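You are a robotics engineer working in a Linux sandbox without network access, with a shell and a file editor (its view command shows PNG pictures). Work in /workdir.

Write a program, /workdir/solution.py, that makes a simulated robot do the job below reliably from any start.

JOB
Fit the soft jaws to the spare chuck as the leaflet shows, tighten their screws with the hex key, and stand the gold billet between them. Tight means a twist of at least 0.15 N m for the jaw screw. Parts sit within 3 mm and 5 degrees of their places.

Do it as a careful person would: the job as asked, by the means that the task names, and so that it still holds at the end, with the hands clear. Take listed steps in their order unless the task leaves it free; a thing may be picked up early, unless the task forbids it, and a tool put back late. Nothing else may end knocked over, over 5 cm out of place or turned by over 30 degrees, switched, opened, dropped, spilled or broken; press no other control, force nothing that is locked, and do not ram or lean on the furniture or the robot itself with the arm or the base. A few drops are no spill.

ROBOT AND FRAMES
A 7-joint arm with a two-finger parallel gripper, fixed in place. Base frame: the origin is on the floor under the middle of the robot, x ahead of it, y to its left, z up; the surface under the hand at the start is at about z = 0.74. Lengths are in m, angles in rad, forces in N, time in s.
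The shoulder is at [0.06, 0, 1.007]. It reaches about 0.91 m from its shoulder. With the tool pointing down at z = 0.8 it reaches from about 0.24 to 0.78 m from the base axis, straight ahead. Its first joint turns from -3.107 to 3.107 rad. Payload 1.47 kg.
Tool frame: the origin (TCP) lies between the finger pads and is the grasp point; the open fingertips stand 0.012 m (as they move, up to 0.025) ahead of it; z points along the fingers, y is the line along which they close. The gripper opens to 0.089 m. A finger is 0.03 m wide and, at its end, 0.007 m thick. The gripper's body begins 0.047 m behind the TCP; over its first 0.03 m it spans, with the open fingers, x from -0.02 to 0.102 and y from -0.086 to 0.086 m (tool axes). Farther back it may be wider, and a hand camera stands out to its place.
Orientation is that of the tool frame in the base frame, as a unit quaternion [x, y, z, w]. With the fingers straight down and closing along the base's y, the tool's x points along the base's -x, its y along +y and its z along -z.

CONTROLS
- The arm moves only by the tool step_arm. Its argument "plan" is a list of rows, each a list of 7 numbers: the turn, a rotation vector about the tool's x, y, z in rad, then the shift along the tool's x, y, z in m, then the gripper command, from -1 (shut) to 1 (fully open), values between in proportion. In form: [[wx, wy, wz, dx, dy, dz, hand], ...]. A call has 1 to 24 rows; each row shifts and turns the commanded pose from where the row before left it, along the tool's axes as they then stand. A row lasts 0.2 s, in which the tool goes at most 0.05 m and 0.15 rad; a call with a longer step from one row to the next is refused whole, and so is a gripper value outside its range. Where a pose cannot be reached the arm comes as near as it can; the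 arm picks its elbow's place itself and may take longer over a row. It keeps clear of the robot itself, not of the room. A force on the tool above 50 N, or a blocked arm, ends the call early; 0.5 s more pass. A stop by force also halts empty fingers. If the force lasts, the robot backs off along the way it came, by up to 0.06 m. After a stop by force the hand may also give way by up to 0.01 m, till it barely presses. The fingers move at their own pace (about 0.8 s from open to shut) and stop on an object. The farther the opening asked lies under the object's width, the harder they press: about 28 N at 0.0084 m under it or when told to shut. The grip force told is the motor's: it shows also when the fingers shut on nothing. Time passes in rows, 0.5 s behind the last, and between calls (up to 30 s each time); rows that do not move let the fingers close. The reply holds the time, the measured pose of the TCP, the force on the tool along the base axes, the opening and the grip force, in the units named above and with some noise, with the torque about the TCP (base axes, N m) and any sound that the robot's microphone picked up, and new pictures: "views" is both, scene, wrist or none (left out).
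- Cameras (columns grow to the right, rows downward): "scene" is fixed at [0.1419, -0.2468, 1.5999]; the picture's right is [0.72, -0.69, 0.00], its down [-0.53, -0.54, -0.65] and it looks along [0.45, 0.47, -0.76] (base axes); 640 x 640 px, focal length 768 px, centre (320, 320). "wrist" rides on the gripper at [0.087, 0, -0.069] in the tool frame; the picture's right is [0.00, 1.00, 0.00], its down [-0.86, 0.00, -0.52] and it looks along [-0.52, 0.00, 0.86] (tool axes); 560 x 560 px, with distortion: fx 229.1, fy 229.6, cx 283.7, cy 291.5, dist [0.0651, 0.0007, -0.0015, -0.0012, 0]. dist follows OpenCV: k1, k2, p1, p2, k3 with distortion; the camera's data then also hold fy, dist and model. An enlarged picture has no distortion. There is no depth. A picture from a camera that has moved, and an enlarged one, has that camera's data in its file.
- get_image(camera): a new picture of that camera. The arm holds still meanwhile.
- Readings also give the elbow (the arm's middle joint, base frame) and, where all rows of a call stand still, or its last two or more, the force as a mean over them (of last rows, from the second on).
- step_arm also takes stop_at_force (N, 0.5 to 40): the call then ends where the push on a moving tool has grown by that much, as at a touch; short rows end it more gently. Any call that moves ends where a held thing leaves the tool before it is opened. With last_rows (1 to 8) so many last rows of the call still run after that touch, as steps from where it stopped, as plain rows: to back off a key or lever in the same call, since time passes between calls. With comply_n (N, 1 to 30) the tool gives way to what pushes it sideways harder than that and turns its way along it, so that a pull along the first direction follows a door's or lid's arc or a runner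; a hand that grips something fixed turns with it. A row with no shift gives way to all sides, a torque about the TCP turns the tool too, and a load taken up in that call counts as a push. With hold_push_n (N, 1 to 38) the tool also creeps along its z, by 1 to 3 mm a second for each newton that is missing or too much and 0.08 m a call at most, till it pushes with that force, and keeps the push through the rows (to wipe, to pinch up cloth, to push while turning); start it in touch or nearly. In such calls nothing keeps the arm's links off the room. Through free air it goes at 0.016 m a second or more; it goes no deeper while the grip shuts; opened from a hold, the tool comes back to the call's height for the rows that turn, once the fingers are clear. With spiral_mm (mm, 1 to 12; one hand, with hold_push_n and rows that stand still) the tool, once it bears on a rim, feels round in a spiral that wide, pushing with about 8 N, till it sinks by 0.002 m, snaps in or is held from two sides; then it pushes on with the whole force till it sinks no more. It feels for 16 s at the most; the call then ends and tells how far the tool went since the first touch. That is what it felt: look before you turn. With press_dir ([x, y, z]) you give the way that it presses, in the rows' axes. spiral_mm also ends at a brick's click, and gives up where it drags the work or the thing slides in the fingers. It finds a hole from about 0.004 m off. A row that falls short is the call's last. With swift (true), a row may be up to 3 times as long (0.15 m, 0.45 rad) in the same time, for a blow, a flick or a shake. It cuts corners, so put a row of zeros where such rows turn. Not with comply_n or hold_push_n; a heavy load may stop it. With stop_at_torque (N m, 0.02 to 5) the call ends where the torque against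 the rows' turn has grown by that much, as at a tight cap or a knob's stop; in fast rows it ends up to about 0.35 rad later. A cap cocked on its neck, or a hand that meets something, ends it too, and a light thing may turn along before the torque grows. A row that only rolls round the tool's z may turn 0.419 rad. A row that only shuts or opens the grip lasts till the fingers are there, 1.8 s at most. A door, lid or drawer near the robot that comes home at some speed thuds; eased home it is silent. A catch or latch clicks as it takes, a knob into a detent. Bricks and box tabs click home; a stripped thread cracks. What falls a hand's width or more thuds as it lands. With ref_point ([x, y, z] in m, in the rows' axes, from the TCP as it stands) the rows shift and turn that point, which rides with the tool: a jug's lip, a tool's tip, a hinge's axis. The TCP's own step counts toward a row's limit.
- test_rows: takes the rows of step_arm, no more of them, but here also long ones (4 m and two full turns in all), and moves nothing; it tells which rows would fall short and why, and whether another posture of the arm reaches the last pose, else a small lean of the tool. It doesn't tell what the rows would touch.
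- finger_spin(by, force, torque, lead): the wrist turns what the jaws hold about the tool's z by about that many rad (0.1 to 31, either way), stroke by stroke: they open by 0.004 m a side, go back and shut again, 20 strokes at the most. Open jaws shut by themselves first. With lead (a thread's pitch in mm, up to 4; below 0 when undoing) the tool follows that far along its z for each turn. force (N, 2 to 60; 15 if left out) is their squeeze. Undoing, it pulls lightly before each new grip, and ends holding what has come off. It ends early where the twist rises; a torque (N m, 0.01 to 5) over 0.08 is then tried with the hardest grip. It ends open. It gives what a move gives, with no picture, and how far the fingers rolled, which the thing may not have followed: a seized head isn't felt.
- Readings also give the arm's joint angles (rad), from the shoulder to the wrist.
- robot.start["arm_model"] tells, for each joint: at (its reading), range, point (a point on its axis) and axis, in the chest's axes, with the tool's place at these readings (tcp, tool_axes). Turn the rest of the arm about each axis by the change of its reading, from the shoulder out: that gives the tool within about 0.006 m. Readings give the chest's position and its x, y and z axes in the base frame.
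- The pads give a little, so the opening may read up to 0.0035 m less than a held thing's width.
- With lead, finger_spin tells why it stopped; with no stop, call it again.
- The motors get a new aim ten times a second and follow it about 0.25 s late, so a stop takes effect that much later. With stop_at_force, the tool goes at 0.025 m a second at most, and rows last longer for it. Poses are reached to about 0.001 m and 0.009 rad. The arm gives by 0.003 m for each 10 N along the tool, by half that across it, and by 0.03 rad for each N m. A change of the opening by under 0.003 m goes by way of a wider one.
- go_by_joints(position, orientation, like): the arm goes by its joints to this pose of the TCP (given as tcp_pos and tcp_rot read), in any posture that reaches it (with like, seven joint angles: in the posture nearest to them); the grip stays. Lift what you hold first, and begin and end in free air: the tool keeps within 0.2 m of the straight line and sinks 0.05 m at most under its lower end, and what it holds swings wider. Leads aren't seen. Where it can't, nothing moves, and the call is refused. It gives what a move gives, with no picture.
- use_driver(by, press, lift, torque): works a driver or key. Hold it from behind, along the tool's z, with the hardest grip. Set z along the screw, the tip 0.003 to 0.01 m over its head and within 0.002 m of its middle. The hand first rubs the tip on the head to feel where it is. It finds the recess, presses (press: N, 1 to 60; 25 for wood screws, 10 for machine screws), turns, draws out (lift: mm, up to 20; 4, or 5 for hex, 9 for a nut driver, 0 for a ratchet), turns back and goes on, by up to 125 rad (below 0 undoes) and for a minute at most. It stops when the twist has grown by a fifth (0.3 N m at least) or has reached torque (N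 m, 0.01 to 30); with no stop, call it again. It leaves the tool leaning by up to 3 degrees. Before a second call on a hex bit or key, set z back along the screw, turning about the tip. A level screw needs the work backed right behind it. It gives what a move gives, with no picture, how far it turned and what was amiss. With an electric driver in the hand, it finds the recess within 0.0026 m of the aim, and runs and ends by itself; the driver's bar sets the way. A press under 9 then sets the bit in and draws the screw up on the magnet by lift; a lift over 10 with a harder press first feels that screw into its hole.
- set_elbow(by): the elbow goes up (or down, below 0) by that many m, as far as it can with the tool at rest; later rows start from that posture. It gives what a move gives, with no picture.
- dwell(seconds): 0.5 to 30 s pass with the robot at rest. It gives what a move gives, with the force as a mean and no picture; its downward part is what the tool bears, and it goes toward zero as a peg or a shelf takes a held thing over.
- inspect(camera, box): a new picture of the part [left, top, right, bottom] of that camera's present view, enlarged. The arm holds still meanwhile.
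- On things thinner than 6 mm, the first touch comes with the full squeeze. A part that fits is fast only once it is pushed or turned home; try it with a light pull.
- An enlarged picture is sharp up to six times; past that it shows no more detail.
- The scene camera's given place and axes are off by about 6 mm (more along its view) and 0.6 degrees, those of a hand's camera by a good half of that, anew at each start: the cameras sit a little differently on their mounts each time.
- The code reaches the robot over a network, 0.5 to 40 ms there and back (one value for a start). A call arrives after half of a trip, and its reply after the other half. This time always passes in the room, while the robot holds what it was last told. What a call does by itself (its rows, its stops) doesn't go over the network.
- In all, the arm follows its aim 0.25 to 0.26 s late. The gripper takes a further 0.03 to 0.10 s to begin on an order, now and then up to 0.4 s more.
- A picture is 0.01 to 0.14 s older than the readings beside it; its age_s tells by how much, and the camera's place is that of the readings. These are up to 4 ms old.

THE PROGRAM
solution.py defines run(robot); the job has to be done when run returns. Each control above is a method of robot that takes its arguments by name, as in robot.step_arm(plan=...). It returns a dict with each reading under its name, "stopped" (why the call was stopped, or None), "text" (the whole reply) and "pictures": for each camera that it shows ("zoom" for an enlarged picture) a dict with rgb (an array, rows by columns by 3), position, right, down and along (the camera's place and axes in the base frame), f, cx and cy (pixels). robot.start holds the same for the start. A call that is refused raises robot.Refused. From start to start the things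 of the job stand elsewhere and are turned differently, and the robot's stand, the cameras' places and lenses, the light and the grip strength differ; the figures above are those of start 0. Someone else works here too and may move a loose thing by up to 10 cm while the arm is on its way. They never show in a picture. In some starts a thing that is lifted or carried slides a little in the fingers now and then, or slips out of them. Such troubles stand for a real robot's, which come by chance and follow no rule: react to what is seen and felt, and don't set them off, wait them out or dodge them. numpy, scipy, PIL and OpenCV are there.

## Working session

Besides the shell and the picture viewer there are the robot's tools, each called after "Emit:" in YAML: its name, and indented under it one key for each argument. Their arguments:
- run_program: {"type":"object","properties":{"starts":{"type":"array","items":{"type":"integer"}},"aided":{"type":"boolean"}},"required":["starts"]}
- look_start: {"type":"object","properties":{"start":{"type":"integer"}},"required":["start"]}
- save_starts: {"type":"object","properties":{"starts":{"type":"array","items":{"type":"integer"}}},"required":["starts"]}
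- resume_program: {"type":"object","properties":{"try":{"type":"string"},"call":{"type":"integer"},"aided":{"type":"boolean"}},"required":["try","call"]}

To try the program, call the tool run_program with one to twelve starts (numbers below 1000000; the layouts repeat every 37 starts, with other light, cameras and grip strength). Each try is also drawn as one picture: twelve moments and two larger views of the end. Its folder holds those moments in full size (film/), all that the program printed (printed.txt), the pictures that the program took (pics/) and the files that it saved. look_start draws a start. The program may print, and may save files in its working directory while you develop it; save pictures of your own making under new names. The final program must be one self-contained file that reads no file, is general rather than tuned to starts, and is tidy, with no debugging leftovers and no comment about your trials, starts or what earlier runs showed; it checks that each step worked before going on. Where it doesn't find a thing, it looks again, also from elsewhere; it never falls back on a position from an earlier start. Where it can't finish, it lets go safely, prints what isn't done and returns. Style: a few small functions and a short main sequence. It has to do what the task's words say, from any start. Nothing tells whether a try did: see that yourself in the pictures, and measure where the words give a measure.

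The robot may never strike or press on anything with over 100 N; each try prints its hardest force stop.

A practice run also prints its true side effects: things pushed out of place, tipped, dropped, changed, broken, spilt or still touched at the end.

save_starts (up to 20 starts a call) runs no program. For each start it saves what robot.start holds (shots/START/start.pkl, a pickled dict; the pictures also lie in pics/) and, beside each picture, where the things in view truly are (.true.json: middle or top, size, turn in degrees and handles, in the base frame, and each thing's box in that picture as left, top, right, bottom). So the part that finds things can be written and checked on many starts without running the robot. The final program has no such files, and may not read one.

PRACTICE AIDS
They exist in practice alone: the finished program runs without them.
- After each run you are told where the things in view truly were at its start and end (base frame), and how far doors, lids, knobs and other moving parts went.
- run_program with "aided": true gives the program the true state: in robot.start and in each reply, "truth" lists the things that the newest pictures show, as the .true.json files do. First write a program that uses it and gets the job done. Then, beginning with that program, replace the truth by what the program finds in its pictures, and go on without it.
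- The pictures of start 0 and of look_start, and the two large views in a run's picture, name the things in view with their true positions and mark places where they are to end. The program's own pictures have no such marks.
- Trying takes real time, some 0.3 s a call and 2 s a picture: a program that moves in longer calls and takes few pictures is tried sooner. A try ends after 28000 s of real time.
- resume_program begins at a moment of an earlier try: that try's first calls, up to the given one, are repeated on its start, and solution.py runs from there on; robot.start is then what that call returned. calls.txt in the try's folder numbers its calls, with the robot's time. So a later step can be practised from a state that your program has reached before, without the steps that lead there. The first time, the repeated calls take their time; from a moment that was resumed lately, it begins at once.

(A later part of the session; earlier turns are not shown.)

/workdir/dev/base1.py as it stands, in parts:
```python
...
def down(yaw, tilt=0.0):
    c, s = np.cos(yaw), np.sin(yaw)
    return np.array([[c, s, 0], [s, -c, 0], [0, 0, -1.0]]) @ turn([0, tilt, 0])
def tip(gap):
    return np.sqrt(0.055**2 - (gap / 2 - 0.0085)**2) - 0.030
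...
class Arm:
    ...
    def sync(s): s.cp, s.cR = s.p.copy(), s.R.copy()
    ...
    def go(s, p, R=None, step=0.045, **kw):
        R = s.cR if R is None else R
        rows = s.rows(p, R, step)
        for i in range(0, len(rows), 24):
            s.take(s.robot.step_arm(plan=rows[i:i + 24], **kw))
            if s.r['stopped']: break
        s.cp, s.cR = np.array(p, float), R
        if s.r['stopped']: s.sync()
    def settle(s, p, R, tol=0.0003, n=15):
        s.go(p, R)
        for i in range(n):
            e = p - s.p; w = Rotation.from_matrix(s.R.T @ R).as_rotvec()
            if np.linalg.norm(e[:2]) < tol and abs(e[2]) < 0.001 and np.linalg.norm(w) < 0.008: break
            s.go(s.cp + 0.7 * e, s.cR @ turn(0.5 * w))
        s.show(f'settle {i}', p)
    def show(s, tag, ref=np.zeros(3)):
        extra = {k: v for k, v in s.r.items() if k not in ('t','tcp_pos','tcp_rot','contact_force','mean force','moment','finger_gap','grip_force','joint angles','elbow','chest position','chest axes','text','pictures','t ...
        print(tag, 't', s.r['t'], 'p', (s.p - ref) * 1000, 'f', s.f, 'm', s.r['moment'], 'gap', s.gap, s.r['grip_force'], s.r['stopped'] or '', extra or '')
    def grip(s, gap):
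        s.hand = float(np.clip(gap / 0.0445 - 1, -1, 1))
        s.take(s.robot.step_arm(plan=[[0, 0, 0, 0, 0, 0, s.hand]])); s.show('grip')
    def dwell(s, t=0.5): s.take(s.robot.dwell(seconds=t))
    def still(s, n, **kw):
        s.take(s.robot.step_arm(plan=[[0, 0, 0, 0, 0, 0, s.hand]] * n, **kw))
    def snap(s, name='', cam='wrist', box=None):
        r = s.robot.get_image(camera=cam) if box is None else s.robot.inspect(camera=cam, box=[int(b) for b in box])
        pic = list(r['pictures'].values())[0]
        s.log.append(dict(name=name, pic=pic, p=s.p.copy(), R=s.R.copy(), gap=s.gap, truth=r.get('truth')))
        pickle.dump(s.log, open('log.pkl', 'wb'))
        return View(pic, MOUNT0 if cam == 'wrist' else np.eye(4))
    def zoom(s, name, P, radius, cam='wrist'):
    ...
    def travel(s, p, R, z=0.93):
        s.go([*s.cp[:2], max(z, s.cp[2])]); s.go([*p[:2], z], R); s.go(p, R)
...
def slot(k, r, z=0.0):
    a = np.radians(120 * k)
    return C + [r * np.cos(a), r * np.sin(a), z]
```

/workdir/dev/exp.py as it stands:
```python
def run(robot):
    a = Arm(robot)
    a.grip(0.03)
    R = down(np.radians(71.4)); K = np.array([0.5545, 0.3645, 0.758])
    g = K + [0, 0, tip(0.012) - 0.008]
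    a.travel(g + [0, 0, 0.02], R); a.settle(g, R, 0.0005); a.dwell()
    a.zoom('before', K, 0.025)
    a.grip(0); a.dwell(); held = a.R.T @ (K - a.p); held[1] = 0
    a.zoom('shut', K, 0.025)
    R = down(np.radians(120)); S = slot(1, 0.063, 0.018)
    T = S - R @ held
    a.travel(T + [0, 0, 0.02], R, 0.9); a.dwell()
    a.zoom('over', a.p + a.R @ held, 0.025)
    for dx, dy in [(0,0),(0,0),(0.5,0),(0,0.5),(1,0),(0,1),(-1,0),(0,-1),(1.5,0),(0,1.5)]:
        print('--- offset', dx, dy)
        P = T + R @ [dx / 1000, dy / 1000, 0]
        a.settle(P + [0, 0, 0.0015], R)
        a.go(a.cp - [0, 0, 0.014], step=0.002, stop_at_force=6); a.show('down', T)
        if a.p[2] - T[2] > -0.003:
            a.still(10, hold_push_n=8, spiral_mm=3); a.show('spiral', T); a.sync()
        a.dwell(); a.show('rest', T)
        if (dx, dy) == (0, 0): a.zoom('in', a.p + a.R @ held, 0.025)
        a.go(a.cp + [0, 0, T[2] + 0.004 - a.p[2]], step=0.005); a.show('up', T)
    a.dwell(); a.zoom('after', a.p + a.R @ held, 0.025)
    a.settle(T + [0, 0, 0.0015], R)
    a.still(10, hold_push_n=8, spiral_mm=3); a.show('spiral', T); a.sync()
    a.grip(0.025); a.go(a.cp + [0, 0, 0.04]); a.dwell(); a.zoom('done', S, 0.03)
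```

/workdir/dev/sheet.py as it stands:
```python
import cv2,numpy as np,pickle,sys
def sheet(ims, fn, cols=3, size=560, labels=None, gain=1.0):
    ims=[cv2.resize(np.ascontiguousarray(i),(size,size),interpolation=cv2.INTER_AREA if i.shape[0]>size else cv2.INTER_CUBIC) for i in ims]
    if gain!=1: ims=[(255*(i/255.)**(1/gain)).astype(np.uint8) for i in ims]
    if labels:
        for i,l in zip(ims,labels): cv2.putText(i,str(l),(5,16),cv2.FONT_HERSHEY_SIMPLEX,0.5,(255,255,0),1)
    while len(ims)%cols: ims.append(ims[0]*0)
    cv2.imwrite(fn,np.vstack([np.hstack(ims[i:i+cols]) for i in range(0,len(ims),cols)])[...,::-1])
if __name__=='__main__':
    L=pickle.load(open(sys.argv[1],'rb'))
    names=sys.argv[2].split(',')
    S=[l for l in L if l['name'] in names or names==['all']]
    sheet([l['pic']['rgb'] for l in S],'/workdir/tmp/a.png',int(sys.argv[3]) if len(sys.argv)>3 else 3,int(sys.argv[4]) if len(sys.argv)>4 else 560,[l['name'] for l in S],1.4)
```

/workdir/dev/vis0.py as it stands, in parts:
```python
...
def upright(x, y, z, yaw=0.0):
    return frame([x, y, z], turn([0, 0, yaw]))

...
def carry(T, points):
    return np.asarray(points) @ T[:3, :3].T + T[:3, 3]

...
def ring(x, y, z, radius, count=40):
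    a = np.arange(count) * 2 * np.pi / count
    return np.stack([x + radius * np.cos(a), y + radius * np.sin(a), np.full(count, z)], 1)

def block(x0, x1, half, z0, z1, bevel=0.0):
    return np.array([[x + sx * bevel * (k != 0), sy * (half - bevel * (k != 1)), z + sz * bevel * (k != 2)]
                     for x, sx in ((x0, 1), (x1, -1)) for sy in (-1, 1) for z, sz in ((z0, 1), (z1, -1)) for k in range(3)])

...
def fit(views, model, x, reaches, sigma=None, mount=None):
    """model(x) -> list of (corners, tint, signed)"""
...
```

```bash
cd /workdir; cat runs/008_start0/printed.txt | cut -c1-330; python3 dev/sheet.py runs/008_start0/log.pkl all 4 400
```

```text
grip t 1.4 p [ 382.6  372.4 1116.4] f [ 0.19 -0.1  -0.14] m [-0.01, 0.02, 0.01] gap 0.03 0.1  
settle 2 t 10.8 p [-0.5   0.   -0.54] f [ 0.7 -1.  -0.7] m [0.01, -0.04, -0.03] gap 0.03 0.0  
grip t 13.0 p [554.  364.4 774.3] f [ 0.18 -0.27  0.16] m [-0.01, 0.02, 0.01] gap 0.012 28.2  
--- offset 0 0
settle 5 t 23.9 p [-0.18  0.18 -0.3 ] f [-0.4  0.3  0. ] m [0.0, 0.0, 0.0] gap 0.0 22.5  
down t 26.0 p [ 0.02  1.18 -9.9 ] f [-2.1 -0.1  3.8] m [-0.02, 0.09, -0.02] gap 0.0 22.6  
rest t 27.0 p [ 0.02  1.18 -9.9 ] f [-1.71 -0.9   3.96] m [-0.02, 0.06, -0.03] gap 0.0 23.0  
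up t 28.2 p [1.32 1.08 0.3 ] f [ 1.1 -0.2 -0.4] m [0.0, 0.02, -0.02] gap 0.0 23.3  
--- offset 0 0
settle 5 t 32.6 p [ 0.02 -0.22 -0.1 ] f [-0.1  0.   0.4] m [0.04, -0.02, -0.01] gap 0.0 22.8  
down t 35.1 p [ -0.68  -0.12 -10.  ] f [-0.3 -0.2  0. ] m [-0.04, 0.0, 0.01] gap 0.0 21.7 stopped in row 8: the force on the tool changed by as much as was asked; the commanded pose now lies on the row's line, as far along as the tool got {'stopped in row 8': "the force on the tool changed by as much as was asked; the commanded 
rest t 36.2 p [ -0.68  -0.12 -10.  ] f [-0.04 -0.18  0.37] m [-0.01, -0.01, 0.01] gap 0.0 23.0  
up t 37.3 p [-0.38  0.58  3.7 ] f [-0.2  0.1  0.2] m [0.0, 0.0, 0.01] gap 0.0 22.5  
--- offset 0.5 0
settle 5 t 41.8 p [ 0.27  0.04 -0.  ] f [ 0.4 -0.2  0. ] m [0.02, -0.02, -0.02] gap 0.0 22.6  
down t 43.9 p [  0.62   0.08 -10.  ] f [0.3 0.3 2.2] m [-0.03, -0.03, -0.03] gap 0.0 22.7  
rest t 44.9 p [  0.52   0.08 -10.  ] f [-0.02  0.59  2.78] m [-0.05, -0.01, -0.02] gap 0.0 22.1  
up t 46.1 p [-0.28 -0.22  1.8 ] f [ 0.  -0.1  0.2] m [0.02, -0.01, -0.01] gap 0.0 22.5  
--- offset 0 0.5
settle 2 t 48.3 p [0.09 0.23 0.2 ] f [0.6 0.4 0.1] m [0.0, 0.01, -0.01] gap 0.0 22.2  
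down t 50.4 p [  1.02   0.38 -10.1 ] f [-1.3 -1.8  4.8] m [0.01, 0.06, -0.01] gap 0.0 22.4  
rest t 51.5 p [  1.02   0.38 -10.1 ] f [-0.78 -1.93  4.72] m [0.02, 0.05, 0.04] gap 0.0 22.7  
up t 52.6 p [-0.08  0.08  3.1 ] f [0.6 0.2 0.5] m [0.01, -0.01, -0.03] gap 0.0 22.7  
--- offset 1 0
settle 14 t 64.5 p [ 0.12  0.41 -0.2 ] f [0.3 0.7 0.1] m [-0.02, 0.03, 0.0] gap 0.0 22.8  
down t 66.6 p [-1.78  0.88 -9.9 ] f [-0.8 -1.3  3.2] m [0.0, 0.04, 0.02] gap 0.0 22.7  
rest t 67.7 p [-1.68  0.88 -9.9 ] f [-1.38 -0.42  3.68] m [-0.03, 0.09, -0.03] gap 0.0 22.5  
up t 68.8 p [-1.38  0.28  2.1 ] f [-0.5 -0.1  0.1] m [0.01, -0.02, 0.0] gap 0.0 22.8  
--- offset 0 1
settle 1 t 70.3 p [ 0.26 -0.02 -0.9 ] f [ 0.2 -0.2  0.6] m [0.01, 0.04, 0.01] gap 0.0 22.8  
down t 72.4 p [  0.92   0.68 -10.  ] f [-0.8  0.9  3.5] m [0.03, 0.06, 0.01] gap 0.0 23.0  
rest t 73.4 p [  0.92   0.68 -10.  ] f [-1.51  0.13  3.18] m [-0.01, 0.02, 0.0] gap 0.0 22.5  
up t 74.6 p [1.52 0.88 2.4 ] f [-0.6 -0.6 -0.5] m [0.03, -0.02, -0.02] gap 0.0 22.8  
--- offset -1 0
settle 14 t 87.9 p [-0.08 -0.46  0.3 ] f [-0.8 -0.6 -0.6] m [0.03, 0.0, -0.03] gap 0.0 22.1  
down t 90.0 p [ 0.82 -1.82 -9.9 ] f [-1.5  0.   3.4] m [-0.05, 0.04, -0.01] gap 0.0 22.4  
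rest t 91.0 p [ 0.82 -1.82 -9.9 ] f [-1.23 -0.65  3.3 ] m [0.0, 0.02, -0.02] gap 0.0 22.7  
up t 92.2 p [ 1.52 -1.52  1.4 ] f [ 0.   0.3 -0.8] m [0.0, 0.0, 0.01] gap 0.0 22.3  
--- offset 0 -1
settle 14 t 104.0 p [-0.41 -0.32 -0.6 ] f [ 0.1 -0.3 -0.1] m [0.05, -0.03, 0.01] gap 0.0 22.9  
down t 106.5 p [ 0.22 -0.82 -9.8 ] f [-0.9  0.4  0.8] m [-0.02, 0.02, 0.01] gap 0.0 23.3 stopped in row 8: the force on the tool changed by as much as was asked; the commanded pose now lies on the row's line, as far along as the tool got {'stopped in row 8': "the force on the tool changed by as much as was asked; the commanded p
rest t 107.5 p [ 0.22 -0.82 -9.8 ] f [ 0.04 -0.09  0.38] m [0.0, 0.0, 0.0] gap 0.0 22.6  
up t 108.7 p [ 0.12 -0.42  3.1 ] f [0.3 0.4 0.3] m [-0.04, 0.0, 0.0] gap 0.0 22.5  
--- offset 1.5 0
settle 6 t 113.9 p [ 0.17  0.08 -0.3 ] f [-0.1 -0.4 -0.3] m [0.02, 0.0, 0.0] gap 0.0 22.4  
down t 116.0 p [ -0.08   1.38 -10.  ] f [-1.7 -0.2  4.1] m [0.01, 0.07, 0.03] gap 0.0 22.7  
rest t 117.0 p [ -0.08   1.38 -10.  ] f [-1.62 -0.77  4.66] m [-0.05, 0.09, 0.0] gap 0.0 21.9  
up t 118.2 p [-0.68  1.68  0.6 ] f [0.3 0.4 0.8] m [-0.02, -0.04, -0.02] gap 0.0 22.9  
--- offset 0 1.5
settle 5 t 122.6 p [ 0.22 -0.07 -0.2 ] f [ 0.  -0.2  0.1] m [-0.01, 0.01, -0.02] gap 0.0 22.4  
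down t 124.7 p [ 0.82  1.08 -9.9 ] f [-0.9 -1.2  3.5] m [-0.01, 0.02, 0.05] gap 0.0 22.2  
rest t 125.7 p [ 0.82  1.08 -9.9 ] f [-0.9  -0.54  3.1 ] m [0.01, 0.05, 0.03] gap 0.0 22.9  
up t 126.9 p [0.52 0.28 0.9 ] f [ 0.3  0.3 -0.4] m [-0.03, 0.02, -0.01] gap 0.0 22.2  
settle 3 t 130.9 p [-0.28  0.08  0.2 ] f [-0.2 -0.2  0.2] m [0.03, -0.01, -0.03] gap 0.0 23.2  
spiral t 148.6 p [ -0.68  -1.42 -10.  ] f [1.8  1.66 7.6 ] m [0.1, 0.0, -0.03] gap 0.0 22.8  {'the tool went since the first touch': [-0.0009, -0.0016, 0.0]}
grip t 150.2 p [607.9 222.6 844.8] f [ 0.34 -0.1   0.67] m [-0.01, 0.01, 0.03] gap 0.0245 0.3  
```

View /workdir/tmp/a.png

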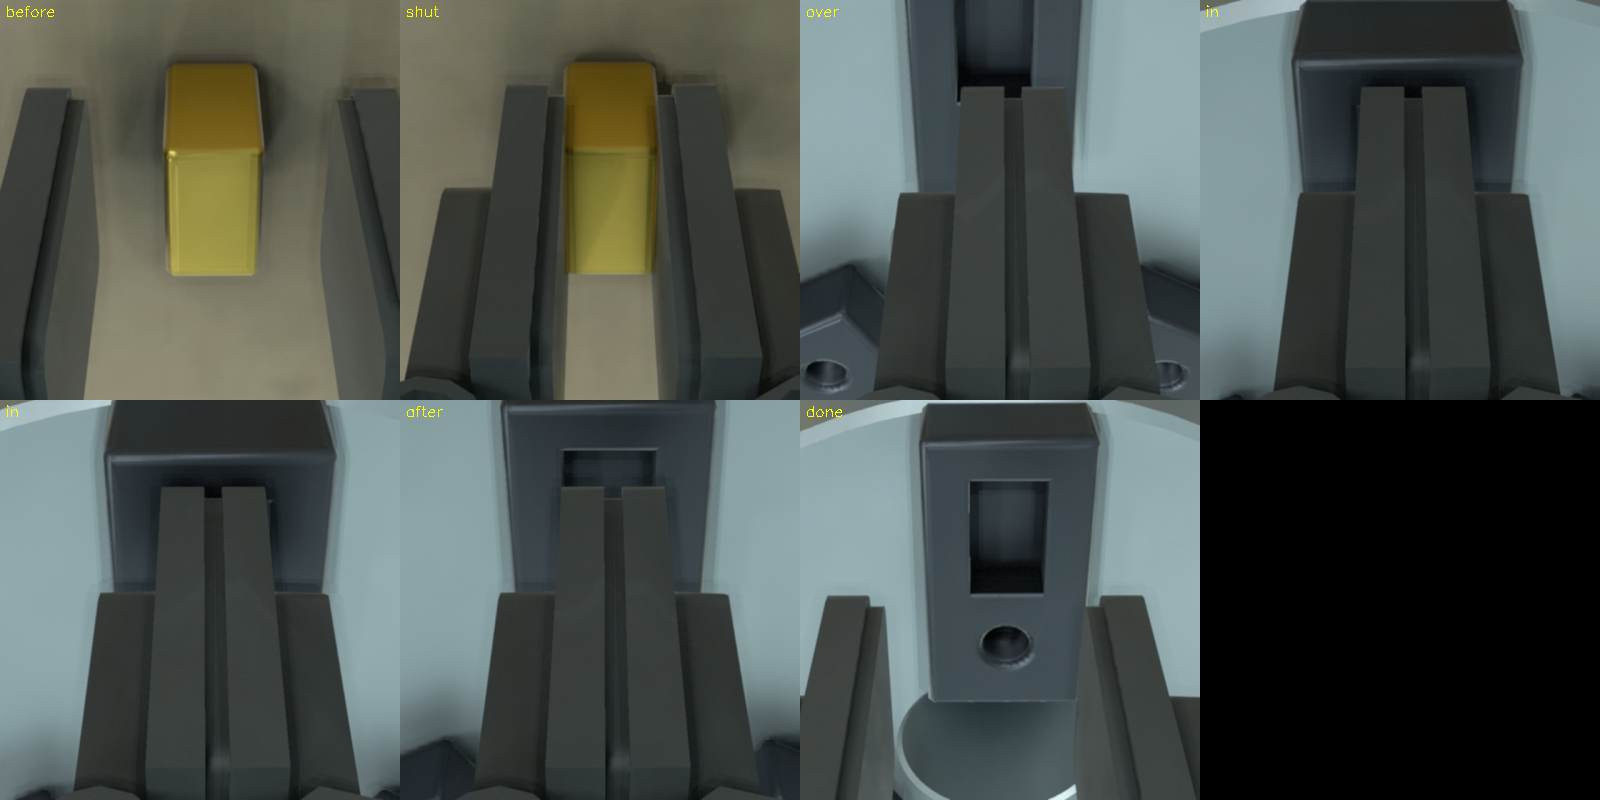

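```bash
cd /workdir/dev; python3 - <<'EOF'
s=open('base1.py').read()
s=s.replace("            if s.r['stopped']: break\n","            if s.r['stopped']:\n                if 'as was asked' not in s.r['stopped']: s.show('STOP')\n                break\n")
s=s.replace("""        print(tag, 't', s.r['t'], 'p', (s.p - ref) * 1000, 'f', s.f, 'm', s.r['moment'], 'gap', s.gap, s.r['grip_force'], s.r['stopped'] or '', extra or '')""",
"""        st = s.r['stopped'] or ''
        extra = {k: v for k, v in extra.items() if not k.startswith('stopped')}
        print(tag, 'p', np.round((s.p - ref) * 1000, 1), 'f', np.round(s.f, 1), 'gap', s.gap, 'touch' if 'as was asked' in st else st, extra or '')""")
s+='''
def truth(a, name, near):
    a.snap('truth', 'scene'); c = [t for t in a.log[-1]['truth'] if name in t['name']]
    return min(c, key=lambda t: np.linalg.norm(np.array(t['centre'][:2]) - near[:2]))
def pick_key(a, near, depth=0.008):
    t = truth(a, 'brass', np.array(near)); print(t)
    yaw = np.radians(t['yaw'] % 180); K = np.array([*t['centre'][:2], 0.758])
    a.grip(0.03); R = down(yaw)
    a.travel(K + [0, 0, 0.04], R, 0.9); a.dwell()
    v = a.zoom('before', K, 0.025)
    key = lambda y: [(carry(upright(y[0], y[1], 0.74, y[2]), block(-0.011, 0.011, 0.006, 0, 0.018, 0.0015)), 'gold', True)]
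    y, q, f = fit([v], key, [K[0], K[1], yaw], [0.002, 0.001, 0.0005]); print('key', y * 1000, q)
    K[:2] = y[:2]; R = down(y[2])
    a.settle(K + [0, 0, tip(0.012) - depth], R, 0.0006); a.grip(0); a.dwell()
    held = a.R.T @ (K - a.p); held[1] = 0
    a.zoom('shut', K, 0.025)
    return held
'''
open('base1.py','w').write(s)
s=open('exp.py').read()
i=s.index("    a.grip(0.03)"); j=s.index("    a.zoom('over'")
s=s[:i]+'''    R = down(np.radians(120)); S = slot(1, 0.063, 0.018)
    for tries in range(3):
        held = pick_key(a, [0.555, 0.365])
        T = S - R @ held
        a.travel(T + [0, 0, 0.02], R, 0.9); a.dwell()
        if a.gap > 0.008: break
'''+s[j:]
s=s.replace("a.dwell(); a.show('rest', T)","a.dwell()").replace("; a.show('up', T)","")
open('exp.py','w').write(s)
EOF
cat vis0.py base1.py exp.py > ../solution.py
```

```text
(no output)
```

Emit:
run_program:
  starts: [0]
  aided: true

```text
start 0: the program ran to its end; ended at 169 s after 167 calls; force stops 0; side effects: none; picture: runs/009_start0/film.png
truly, at the start (base frame, m): brass drive key middle [0.555, 0.365, 0.749], turned -109.0 degrees; soft jaw middle [0.635, 0.329, 0.755], turned 17.0 degrees; brass drive key middle [0.461, 0.37, 0.749], turned -32.0 degrees; soft jaw middle [0.806, 0.417, 0.755], turned -2.0 degrees; brass drive key middle [0.713, 0.339, 0.749], turned -1.0 degrees; soft jaw middle [0.661, 0.432, 0.755], turned 13.0 degrees; anodized setting billet middle [0.716, -0.028, 0.77], turned -66.0 degrees; jaw screw middle [0.545, -0.023, 0.767], turned -67.0 degrees; jaw screw middle [0.564, -0.065, 0.767], turned -67.0 degrees; jaw screw middle [0.582, -0.107, 0.767], turned -67.0 degrees
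truly, at the end (base frame, m): brass drive key middle [0.608, 0.225, 0.821], turned -60.0 degrees; soft jaw middle [0.635, 0.329, 0.755], turned 17.0 degrees; brass drive key middle [0.713, 0.339, 0.749], turned -1.0 degrees; soft jaw middle [0.661, 0.432, 0.755], turned 13.0 degrees; anodized setting billet middle [0.716, -0.028, 0.77], turned -66.0 degrees; jaw screw middle [0.545, -0.023, 0.767], turned -67.0 degrees; jaw screw middle [0.564, -0.065, 0.767], turned -67.0 degrees; jaw screw middle [0.582, -0.107, 0.767], turned -67.0 degrees; leaflet middle [0.87, 0.16, 0.873], turned -88.0 degrees; screw rack middle [0.564, -0.065, 0.754], turned -67.0 degrees
 0.5] f [-0.2  0.6 -0.4] gap 0.0121  
down p [ 0.4 -0.1 -8.1] f [-1.3  0.   0.5] gap 0.0121 touch 
--- offset 0.5 0
settle 2 p [-0.1  0.2 -0.4] f [ 0.7  0.1 -0.8] gap 0.0121  
down p [-0.3  0.  -7.9] f [ 1.4 -1.3  0.6] gap 0.0121 touch 
--- offset 0 0.5
settle 4 p [ 0.3 -0.  -0.3] f [-0.3  0.3  1. ] gap 0.0121  
down p [ 0.5  0.3 -8. ] f [-2.3 -1.8  1. ] gap 0.0121 touch 
--- offset 1 0
settle 14 p [-0.1  0.3  0.2] f [-0.4 -0.3 -0.2] gap 0.0121  
down p [-0.1  1.3 -0.1] f [-0.3 -0.4  0.8] gap 0.0121 touch 
spiral p [ 0.6 -0.2 -8. ] f [-2.2 -0.9  6. ] gap 0.0121 stopped in row 10: it sank and bears again, or is held from two sides; the commanded pose is now the measured one {'the tool went since the first touch': [-0.0002, -0.0018, -0.0079]}
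--- offset 0 1
settle 9 p [ 0.2  0.1 -0.1] f [-0.6  0.2 -0.3] gap 0.0121  
down p [ 0.4  0.6 -0.7] f [-0.4 -0.5 -0.6] gap 0.0121 touch 
spiral p [ 0.2  0.3 -8. ] f [-1.8 -2.1  5.5] gap 0.0121 stopped in row 10: it sank and bears again, or is held from two sides; the commanded pose is now the measured one {'the tool went since the first touch': [-0.0004, -0.0003, -0.0072]}
--- offset -1 0
settle 9 p [-0.  -0.1  0.3] f [ 0.4  0.5 -0.1] gap 0.0121  
down p [ 0.8 -0.3 -8. ] f [-2.1  1.2  1.4] gap 0.0121 touch 
--- offset 0 -1
settle 1 p [ 0.3 -0.1 -0.3] f [-0.1  0.1 -0.6] gap 0.0121  
down p [-0.2 -0.6 -8. ] f [ 2.3  2.9 -0.2] gap 0.0121 touch 
--- offset 1.5 0
settle 5 p [0.  0.1 0.5] f [-1.   0.3 -0.2] gap 0.0121  
down p [-0.8  1.6 -0.1] f [0.4 0.3 0.1] gap 0.0121 touch 
spiral p [ 0.2 -0.7 -8. ] f [-1.1 -0.4  6.2] gap 0.0121 stopped in row 10: it sank and bears again, or is held from two sides; the commanded pose is now the measured one {'the tool went since the first touch': [0.0, -0.0022, -0.0079]}
--- offset 0 1.5
settle 6 p [-0.1 -0.  -0.2] f [-0.5  0.2 -0.3] gap 0.0121  
down p [ 2.3  1.1 -0.1] f [-0.3 -0.2  0.3] gap 0.0121 touch 
spiral p [-0.1  0.2 -8. ] f [-0.4 -0.2  6.1] gap 0.0121 stopped in row 10: it sank and bears again, or is held from two sides; the commanded pose is now the measured one {'the tool went since the first touch': [-0.0028, -0.001, -0.0079]}
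settle 5 p [ 0.1  0.  -0.6] f [ 0.5 -0.3 -0.8] gap 0.0121  
spiral p [-0.7 -0.9 -8. ] f [-1.4 -0.4  6.3] gap 0.0121 stopped in row 10: it sank and bears again, or is held from two sides; the commanded pose is now the measured one {'the tool went since the first touch': [-0.0011, -0.0008, 0.0002]}
grip p [607.9 223.3 846.9] f [-0.   0.3  0.2] gap 0.0248
```

```bash
cd /workdir; head -16 runs/009_start0/printed.txt | cut -c1-330; python3 dev/sheet.py runs/009_start0/log.pkl shut,over,in,after,done 4 400
```

```text
{'name': 'brass drive key', 'centre': [0.555, 0.365, 0.749], 'size': [0.022, 0.012, 0.018], 'yaw': -109.0, 'tilt': 0, 'foot_top_z': [0.74, 0.758]}
grip p [ 382.6  372.4 1116.5] f [ 0.2 -0.1 -0.1] gap 0.03  
key [ 554.13  364.56 1249.13] 0.6241610646247864
settle 3 p [-0.2  0.4 -0.1] f [-0.5 -0.2 -0.2] gap 0.03  
grip p [553.9 365.2 774.9] f [0.2 0.  0.1] gap 0.0121  
STOP p [601.2 245.2 900.4] f [ 0.4 -1.5 -0.3] gap 0.0001 stopped in row 7: the held thing left the tool; the commanded pose is now the measured one {'heard': 'thud'}
{'name': 'brass drive key', 'centre': [0.572, 0.329, 0.749], 'size': [0.022, 0.012, 0.018], 'yaw': -96.0, 'tilt': 0, 'foot_top_z': [0.74, 0.758]}
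grip p [605.3 230.2 875.4] f [ 0.2 -0.  -0.3] gap 0.0299  
key [ 571.42  328.49 1461.87] 0.6258503198623657
settle 8 p [ 0.5 -0.3  0.1] f [ 0.  -0.6  0.3] gap 0.0299  
grip p [571.7 328.3 774.9] f [-0.1  0.1  0.4] gap 0.0121  
--- offset 0 0
settle 11 p [ 0.3 -0.1 -0.4] f [-0.5  0.8 -0.2] gap 0.0121  
down p [ 0.2  0.3 -7.9] f [-0.1 -0.4  0. ] gap 0.0121 touch 
--- offset 0 0
settle 5 p [-0.2  0.   0.5] f [-0.2  0.6 -0.4] gap 0.0121  
```

View /workdir/tmp/a.png

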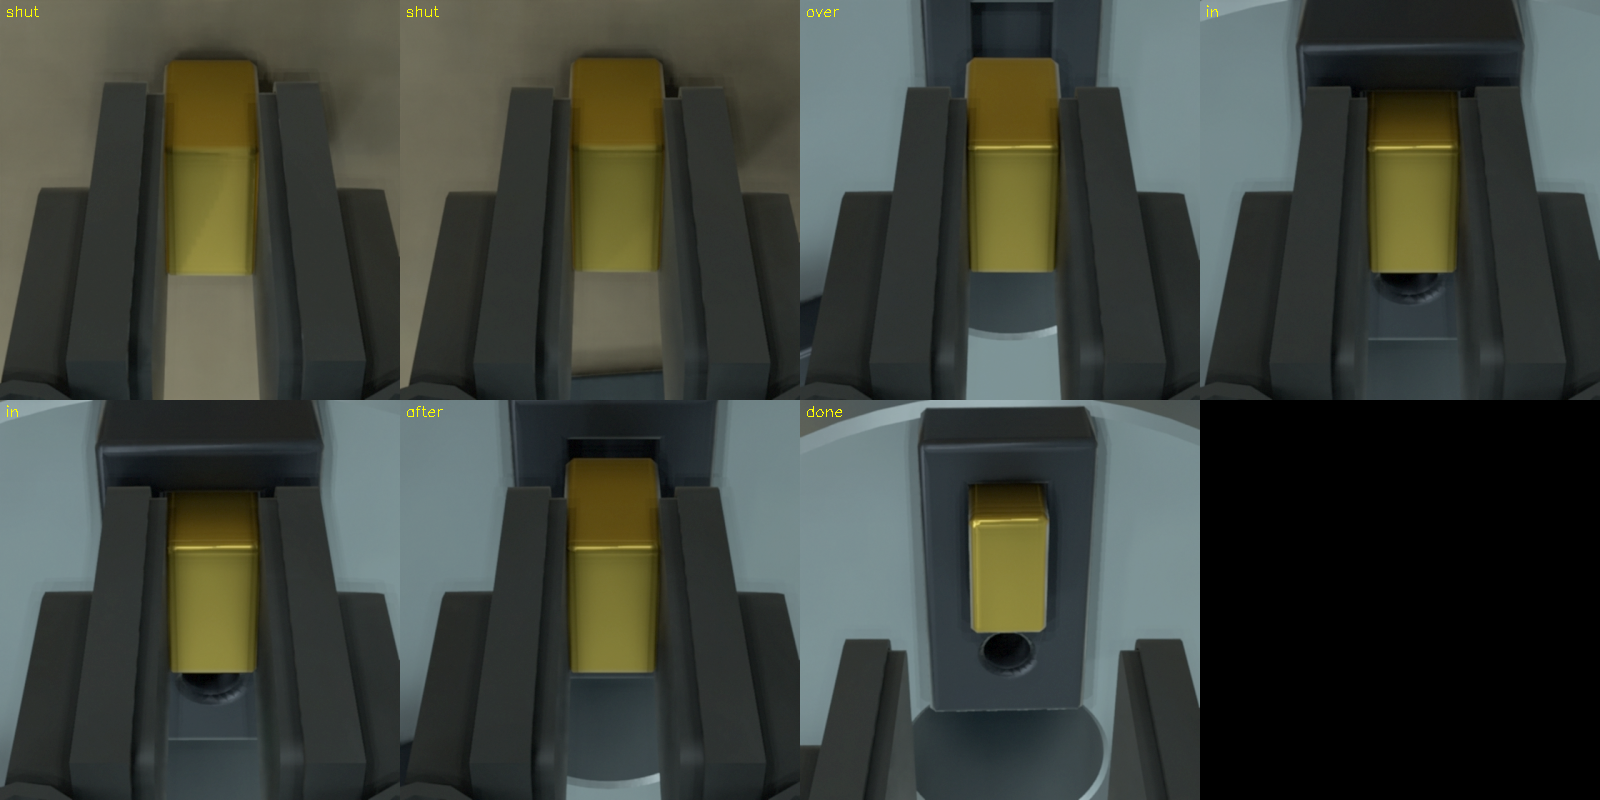

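```bash
cd /workdir/dev; tail -4 ../runs/009_start0/calls.txt; cat >> base1.py <<'EOF'
def pick_jaw(a, near, depth=0.016, at=0.017):
    t = truth(a, 'soft jaw', np.array(near)); print(t)
    yaw = np.radians(t['yaw']); d = np.array([np.cos(yaw), np.sin(yaw), 0]); H = np.array([*t['centre'][:2], 0.77]) - 0.0065 * d
    a.grip(0.048); R = down(yaw)
    a.travel(H + at * d + [0, 0, 0.04], R, 0.9); a.dwell()
    v = a.zoom('before', H + 0.01 * d, 0.045)
    def jaw(y):
        S = upright(y[0], y[1], 0.77, y[2])
        return [(carry(S, ring(0, 0, 0, 0.008)), 'light', False), (carry(S, block(-0.0167, 0.0397, 0.0146, 0, 0)), 'light', True)]
    y, q, f = fit([v], jaw, [H[0], H[1], yaw], [0.002, 0.001, 0.0005]); print('jaw', y * 1000, q)
    H[:2] = y[:2]; R = down(y[2])
    a.settle(H + at * R[:, 0] + [0, 0, tip(0.03) - depth], R, 0.0006); a.grip(0); a.dwell()
    held = a.R.T @ (H - a.p); held[1] = 0
    a.zoom('shut', H + 0.01 * d, 0.045)
    return held
def pick_screw(a, near, yaw, depth=0.009):
    t = truth(a, 'screw', np.array(near)); print(t)
    H = np.array([*t['centre'][:2], 0.789])
    a.grip(0.03); R = down(yaw)
    a.travel(H + [0, 0, 0.04], R, 0.93); a.dwell()
    v = a.zoom('before', H, 0.025)
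    scr = lambda y: [(np.r_[ring(y[0], y[1], 0.7888, 0.0064), ring(y[0], y[1], 0.781, 0.0064)], 'dark', True)]
    y, q, f = fit([v], scr, H[:2], [0.002, 0.001, 0.0005]); print('screw', y * 1000, q)
    H[:2] = y[:2]
    a.settle(H + [0, 0, tip(0.013) - depth], R, 0.0004); a.grip(0); a.dwell()
    held = a.R.T @ (H - a.p); held[1] = 0
    a.zoom('shut', H, 0.025)
    return held
EOF
cat > exp.py <<'EOF'
def run(robot):
    a = Arm(robot)
    R = down(np.radians(120)); S = slot(1, 0.040, 0.030)
    for tries in range(3):
        held = pick_jaw(a, [0.661, 0.432])
        T = S - R @ held
        a.travel(T + [0, 0, 0.02], R, 0.91); a.dwell()
        if a.gap > 0.008: break
    a.zoom('over', a.p + [0,0,-0.01], 0.05)
    for dx, dy in [(0,0),(1,0),(0,1),(-2,0),(0,-2),(0,0)]:
        print('--- offset', dx, dy)
        a.go(a.cp + [0, 0, T[2] + 0.014 - a.p[2]], step=0.005)
        P = T + R @ [dx / 1000, dy / 1000, 0]
        a.settle(P + [0, 0, 0.0115], R, 0.0005)
        a.go(a.cp - [0, 0, 0.016], step=0.002, stop_at_force=6); a.show('down', T)
        if a.p[2] - T[2] > 0.003:
            a.still(10, hold_push_n=8, spiral_mm=3); a.show('spiral', T); a.sync()
    a.grip(0.04); a.go(a.cp + [0, 0, 0.04]); a.dwell(); a.zoom('done', S, 0.04)
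    for tries in range(3):
        held = pick_screw(a, [0.545, -0.023], np.radians(113))
        T = S + [0, 0, 0.043] - R @ held
        a.travel(T + [0, 0, 0.01], R, 0.93); a.dwell()
        if a.gap > 0.008: break
    a.zoom('over', a.p + [0,0,-0.03], 0.04)
    a.settle(T + [0, 0, 0.002], R, 0.0005)
    a.go(a.cp - [0, 0, 0.02], step=0.003, stop_at_force=4); a.show('down', T)
    a.dwell(); a.zoom('in', a.p + [0,0,-0.03], 0.04)
    a.go(a.cp - [0, 0, 0.02], step=0.003, stop_at_force=4); a.show('down', T)
    a.dwell(); a.zoom('in', a.p + [0,0,-0.03], 0.04)
    a.dwell()
EOF
cat vis0.py base1.py exp.py > ../solution.py
```

```text
164 167.0 s step_arm
165 167.7 s step_arm
166 168.7 s dwell
167 168.8 s inspect
```

Emit:
resume_program:
  try: "009_start0"
  call: 166
  aided: true

```text
start 0: the program ran to its end; ended at 304 s after 136 calls; force stops 0; side effects: jaw screw0 is still touched; picture: runs/010_start0/film.png
truly, at the start (base frame, m): brass drive key middle [0.555, 0.365, 0.749], turned -109.0 degrees; soft jaw middle [0.635, 0.329, 0.755], turned 17.0 degrees; brass drive key middle [0.461, 0.37, 0.749], turned -32.0 degrees; soft jaw middle [0.806, 0.417, 0.755], turned -2.0 degrees; brass drive key middle [0.713, 0.339, 0.749], turned -1.0 degrees; soft jaw middle [0.661, 0.432, 0.755], turned 13.0 degrees; anodized setting billet middle [0.716, -0.028, 0.77], turned -66.0 degrees; jaw screw middle [0.545, -0.023, 0.767], turned -67.0 degrees; jaw screw middle [0.564, -0.065, 0.767], turned -67.0 degrees; jaw screw middle [0.582, -0.107, 0.767], turned -67.0 degrees
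truly, at the end (base frame, m): brass drive key middle [0.608, 0.225, 0.821], turned -60.0 degrees; soft jaw middle [0.635, 0.329, 0.755], turned 17.0 degrees; brass drive key middle [0.713, 0.339, 0.749], turned -1.0 degrees; anodized setting billet middle [0.716, -0.028, 0.77], turned -66.0 degrees; jaw screw middle [0.62, 0.205, 0.84], turned -55.0 degrees; jaw screw middle [0.564, -0.065, 0.767], turned -67.0 degrees; jaw screw middle [0.582, -0.107, 0.767], turned -67.0 degrees; leaflet middle [0.87, 0.16, 0.873], turned -88.0 degrees; screw rack middle [0.564, -0.065, 0.754], turned -67.0 degrees
] f [ 1.8 -0.9  2.5] gap 0.0504  {'out of reach, approached as far as the arm can': 'row 1 (row 1: the arm is stretched; short by 0.017 m and 0.052 rad)'}
grip p [645.9 430.2 776.9] f [ 0.7 -0.5  3.4] gap 0.0267  
{'name': 'soft jaw', 'centre': [0.673, 0.442, 0.755], 'size': [0.067, 0.03, 0.03], 'yaw': 1.0, 'tilt': 0, 'foot_top_z': [0.74, 0.77]}
grip p [638.6 422.5 841.7] f [ 0.1  0.2 -0.1] gap 0.0476  
jaw [666.84 441.65  38.52] 0.1102248802781105
STOP p [654.9 418.4 764.6] f [-1.2 -0.5  2.9] gap 0.0513 stopped in row 1: the held thing left the tool; the commanded pose is now the measured one {'out of reach, approached as far as the arm can': 'row 1 (row 1: the arm is stretched; short by 0.025 m and 0.087 rad)'}
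settle 14 p [-34.5 -14.6  -8. ] f [0.  0.5 3.6] gap 0.051  {'out of reach, approached as far as the arm can': 'row 1 (row 1: the arm is stretched; short by 0.024 m and 0.07 rad)'}
grip p [650.1 427.2 771.2] f [-0.6 -0.9  4.7] gap 0.0296  
STOP p [646.5 426.1 789.6] f [ 0.3 -0.1  2.4] gap 0.0296 stopped in row 1: the held thing left the tool; the commanded pose is now the measured one 
--- offset 0 0
settle 2 p [-0.1 -0.1 -0.9] f [ 0.5  0.3 -0.6] gap 0.0296  
down p [-2.  -0.1 -6.3] f [-0.1  0.   0.1] gap 0.0296  
--- offset 1 0
settle 11 p [-0.3  0.4 -0.3] f [-0.4  0.  -0.6] gap 0.0296  
down p [-1.6  0.8 -3.7] f [ 0.4  0.1 -0.3] gap 0.0296  
--- offset 0 1
settle 4 p [-0.   0.5  0.2] f [-0.8 -0.6 -0.6] gap 0.0296  
down p [ 0.8 -1.2 -4.3] f [-0.2 -0.9  0.2] gap 0.0296  
--- offset -2 0
settle 2 p [ 0.  -0.1 -0.2] f [-0.1 -0.5  0.2] gap 0.0296  
down p [ 0.8 -2.2 -3.3] f [ 1.1 -0.8  0.3] gap 0.0296  
--- offset 0 -2
settle 4 p [-0.3  0.4 -0.1] f [-0.1  0.5  0.1] gap 0.0296  
down p [-1.8 -0.8 -4.9] f [ 0.3 -0.8 -1. ] gap 0.0296  
--- offset 0 0
settle 1 p [ 0.  -0.1 -0.9] f [ 0.4 -0.4  0.1] gap 0.0296  
down p [-0.9  0.9 -6. ] f [-0.6  0.2  0.1] gap 0.0296  
grip p [628.4 188.7 846.6] f [ 0.   0.1 -0.1] gap 0.0409  
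{'name': 'jaw screw', 'centre': [0.545, -0.023, 0.767], 'size': [0.013, 0.013, 0.043], 'yaw': -67.0, 'tilt': 0, 'foot_top_z': [0.746, 0.789]}
grip p [630.4 187.5 885.7] f [-0.1  0.  -0. ] gap 0.0304  
screw [545.39 -22.85] 0.9536136984825134
settle 2 p [-0.1 -0.  -0.2] f [-0.1 -0.2  0.7] gap 0.0304  
grip p [545.2 -23.2 804.9] f [0.1 0.1 0.2] gap 0.0133  
settle 3 p [-0.3 -0.4  0.7] f [-0.8  1.   0.5] gap 0.0133  
down p [  0.8  -0.4 -17. ] f [ 0.   0.4 -0.6] gap 0.0133  
down p [  0.3  -0.4 -31.4] f [ 0.1 -0.1  0.2] gap 0.0133 touch
```

```bash
cd /workdir; ls runs; d=$(ls -d runs/010*); tail -3 $d/calls.txt; python3 dev/sheet.py $d/log.pkl shut,over,in,after,done 4 400
```

```text
003_start0
004_start5
005_start0
006_start0
007_start0
008_start0
009_start0
010_start0
300 302.9 s dwell
301 302.9 s inspect
302 304.0 s dwell
```

View /workdir/tmp/a.png

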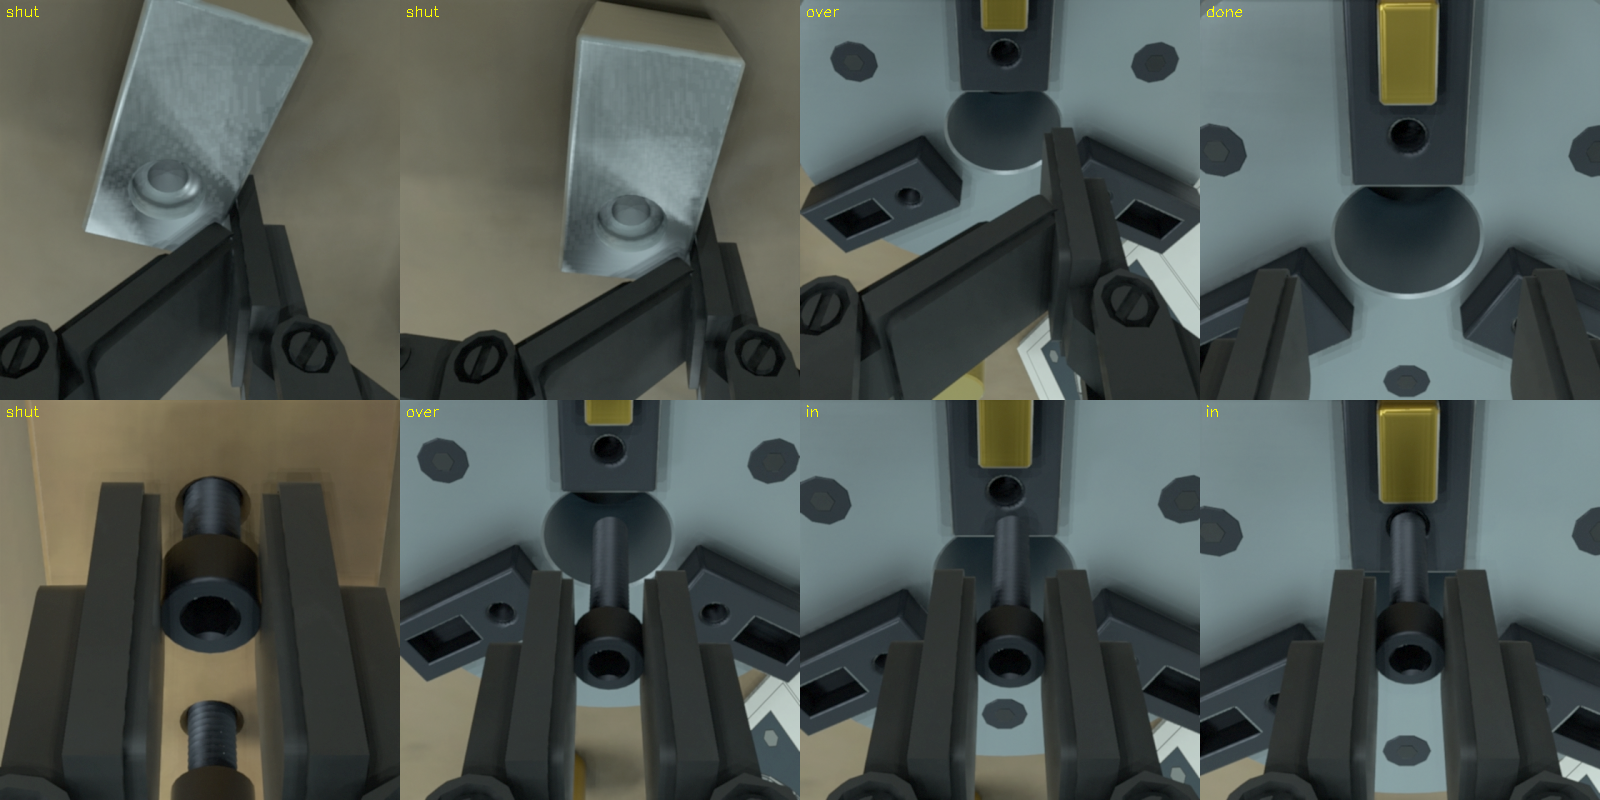

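```bash
cd /workdir/dev; sed -i 's/\[0.661, 0.432\]/[0.635, 0.329]/' exp.py; cat vis0.py base1.py exp.py > ../solution.py
```

```text
(no output)
```

Emit:
resume_program:
  try: "009_start0"
  call: 166
  aided: true

```text
start 0: the program ran to its end; ended at 301 s after 134 calls; force stops 0; side effects: jaw screw0 is still touched; picture: runs/011_start0/film.png
truly, at the start (base frame, m): brass drive key middle [0.555, 0.365, 0.749], turned -109.0 degrees; soft jaw middle [0.635, 0.329, 0.755], turned 17.0 degrees; brass drive key middle [0.461, 0.37, 0.749], turned -32.0 degrees; soft jaw middle [0.806, 0.417, 0.755], turned -2.0 degrees; brass drive key middle [0.713, 0.339, 0.749], turned -1.0 degrees; soft jaw middle [0.661, 0.432, 0.755], turned 13.0 degrees; anodized setting billet middle [0.716, -0.028, 0.77], turned -66.0 degrees; jaw screw middle [0.545, -0.023, 0.767], turned -67.0 degrees; jaw screw middle [0.564, -0.065, 0.767], turned -67.0 degrees; jaw screw middle [0.582, -0.107, 0.767], turned -67.0 degrees
truly, at the end (base frame, m): soft jaw middle [0.617, 0.21, 0.835], turned 120.0 degrees; brass drive key middle [0.713, 0.339, 0.749], turned -1.0 degrees; anodized setting billet middle [0.716, -0.028, 0.77], turned -66.0 degrees; jaw screw middle [0.62, 0.205, 0.84], turned -56.0 degrees; jaw screw middle [0.563, -0.065, 0.767], turned -67.0 degrees; jaw screw middle [0.582, -0.107, 0.767], turned -67.0 degrees; leaflet middle [0.87, 0.16, 0.873], turned -88.0 degrees; screw rack middle [0.563, -0.065, 0.754], turned -67.0 degrees
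{'name': 'soft jaw', 'centre': [0.635, 0.329, 0.755], 'size': [0.067, 0.03, 0.03], 'yaw': 17.0, 'tilt': 0, 'foot_top_z': [0.74, 0.77]}
grip p [608.7 221.5 888.3] f [-0.  -0.2 -0.1] gap 0.048  
jaw [628.65 326.74 296.41] 0.6711803078651428
settle 13 p [ 0.1 -0.2  0.3] f [-0.1 -0.1 -0.6] gap 0.048  
grip p [645.  331.4 779. ] f [-0.1 -0.2 -0.1] gap 0.0297  
--- offset 0 0
settle 5 p [0.1 0.1 0.9] f [ 0.   0.8 -0.6] gap 0.0297  
down p [-0.8  0.4  0.1] f [ 0.  -0.4 -0.7] gap 0.0297 touch 
--- offset 1 0
settle 2 p [-0.2  0.3  0.2] f [-0.3 -0.7 -2.4] gap 0.0297  
down p [-0.1  1.7 -0. ] f [-0.2 -0.3 -0.1] gap 0.0297 touch 
--- offset 0 1
settle 8 p [-0.   0.1  0.5] f [ 0.7  0.2 -1. ] gap 0.0297  
down p [0.7 0.3 0.3] f [ 0.5  0.  -0.4] gap 0.0297 touch 
--- offset -2 0
settle 9 p [-0.1  0.5 -0.2] f [-0.1 -0.1 -1.2] gap 0.0297  
down p [ 1.2 -1.9  9.6] f [ 0.1 -0.8 -0.4] gap 0.0297 touch 
spiral p [ 0.9 -0.7  1.8] f [-0.4 -0.6  5.2] gap 0.0297 stopped in row 10: it sank and bears again, or is held from two sides; the commanded pose is now the measured one {'the tool went since the first touch': [-0.0009, 0.0009, -0.0077]}
--- offset 0 -2
settle 14 p [-0.7  0.2 -0.4] f [-0.2  0.1 -1.2] gap 0.0297  
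down p [-2.2 -1.7  8.9] f [-0.2 -0.2 -0.5] gap 0.0297 touch 
spiral p [-0.7  1.4 -0.1] f [-0.1 -1.4  5.3] gap 0.0297 stopped in row 10: it sank and bears again, or is held from two sides; the commanded pose is now the measured one {'the tool went since the first touch': [0.0009, 0.0031, -0.0088]}
--- offset 0 0
settle 7 p [-0.4  0.1 -0.3] f [ 0.2  0.3 -1.1] gap 0.0297  
down p [0.3 0.4 1. ] f [ 0.2 -0.3 -1. ] gap 0.0297 touch 
grip p [611.1 219.6 859.9] f [ 0.   0.1 -0.3] gap 0.0397  
{'name': 'jaw screw', 'centre': [0.545, -0.023, 0.767], 'size': [0.013, 0.013, 0.043], 'yaw': -67.0, 'tilt': 0, 'foot_top_z': [0.746, 0.789]}
grip p [611.6 218.3 897.4] f [ 0.2  0.  -0.2] gap 0.0295  
screw [545.24 -22.86] 0.9629059433937073
settle 5 p [-0.3  0.1  0.1] f [ 0.4  0.1 -0.3] gap 0.0295  
grip p [544.1 -22.  803.9] f [ 0.3  0.  -0.3] gap 0.013  
settle 6 p [-0.4  0.2 -0.3] f [ 0.4  0.5 -0.4] gap 0.013  
down p [  0.1  -1.6 -18.1] f [ 0.2  0.8 -0.2] gap 0.013  
down p [  0.1  -0.  -31.7] f [ 0.6  0.5 -0.1] gap 0.013 touch
```

```bash
cd /workdir; d=$(ls -d runs/011*); tail -3 $d/calls.txt; python3 dev/sheet.py $d/log.pkl shut,over,in,after,done 4 400
```

```text
298 299.7 s dwell
299 299.7 s inspect
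300 300.8 s dwell
```

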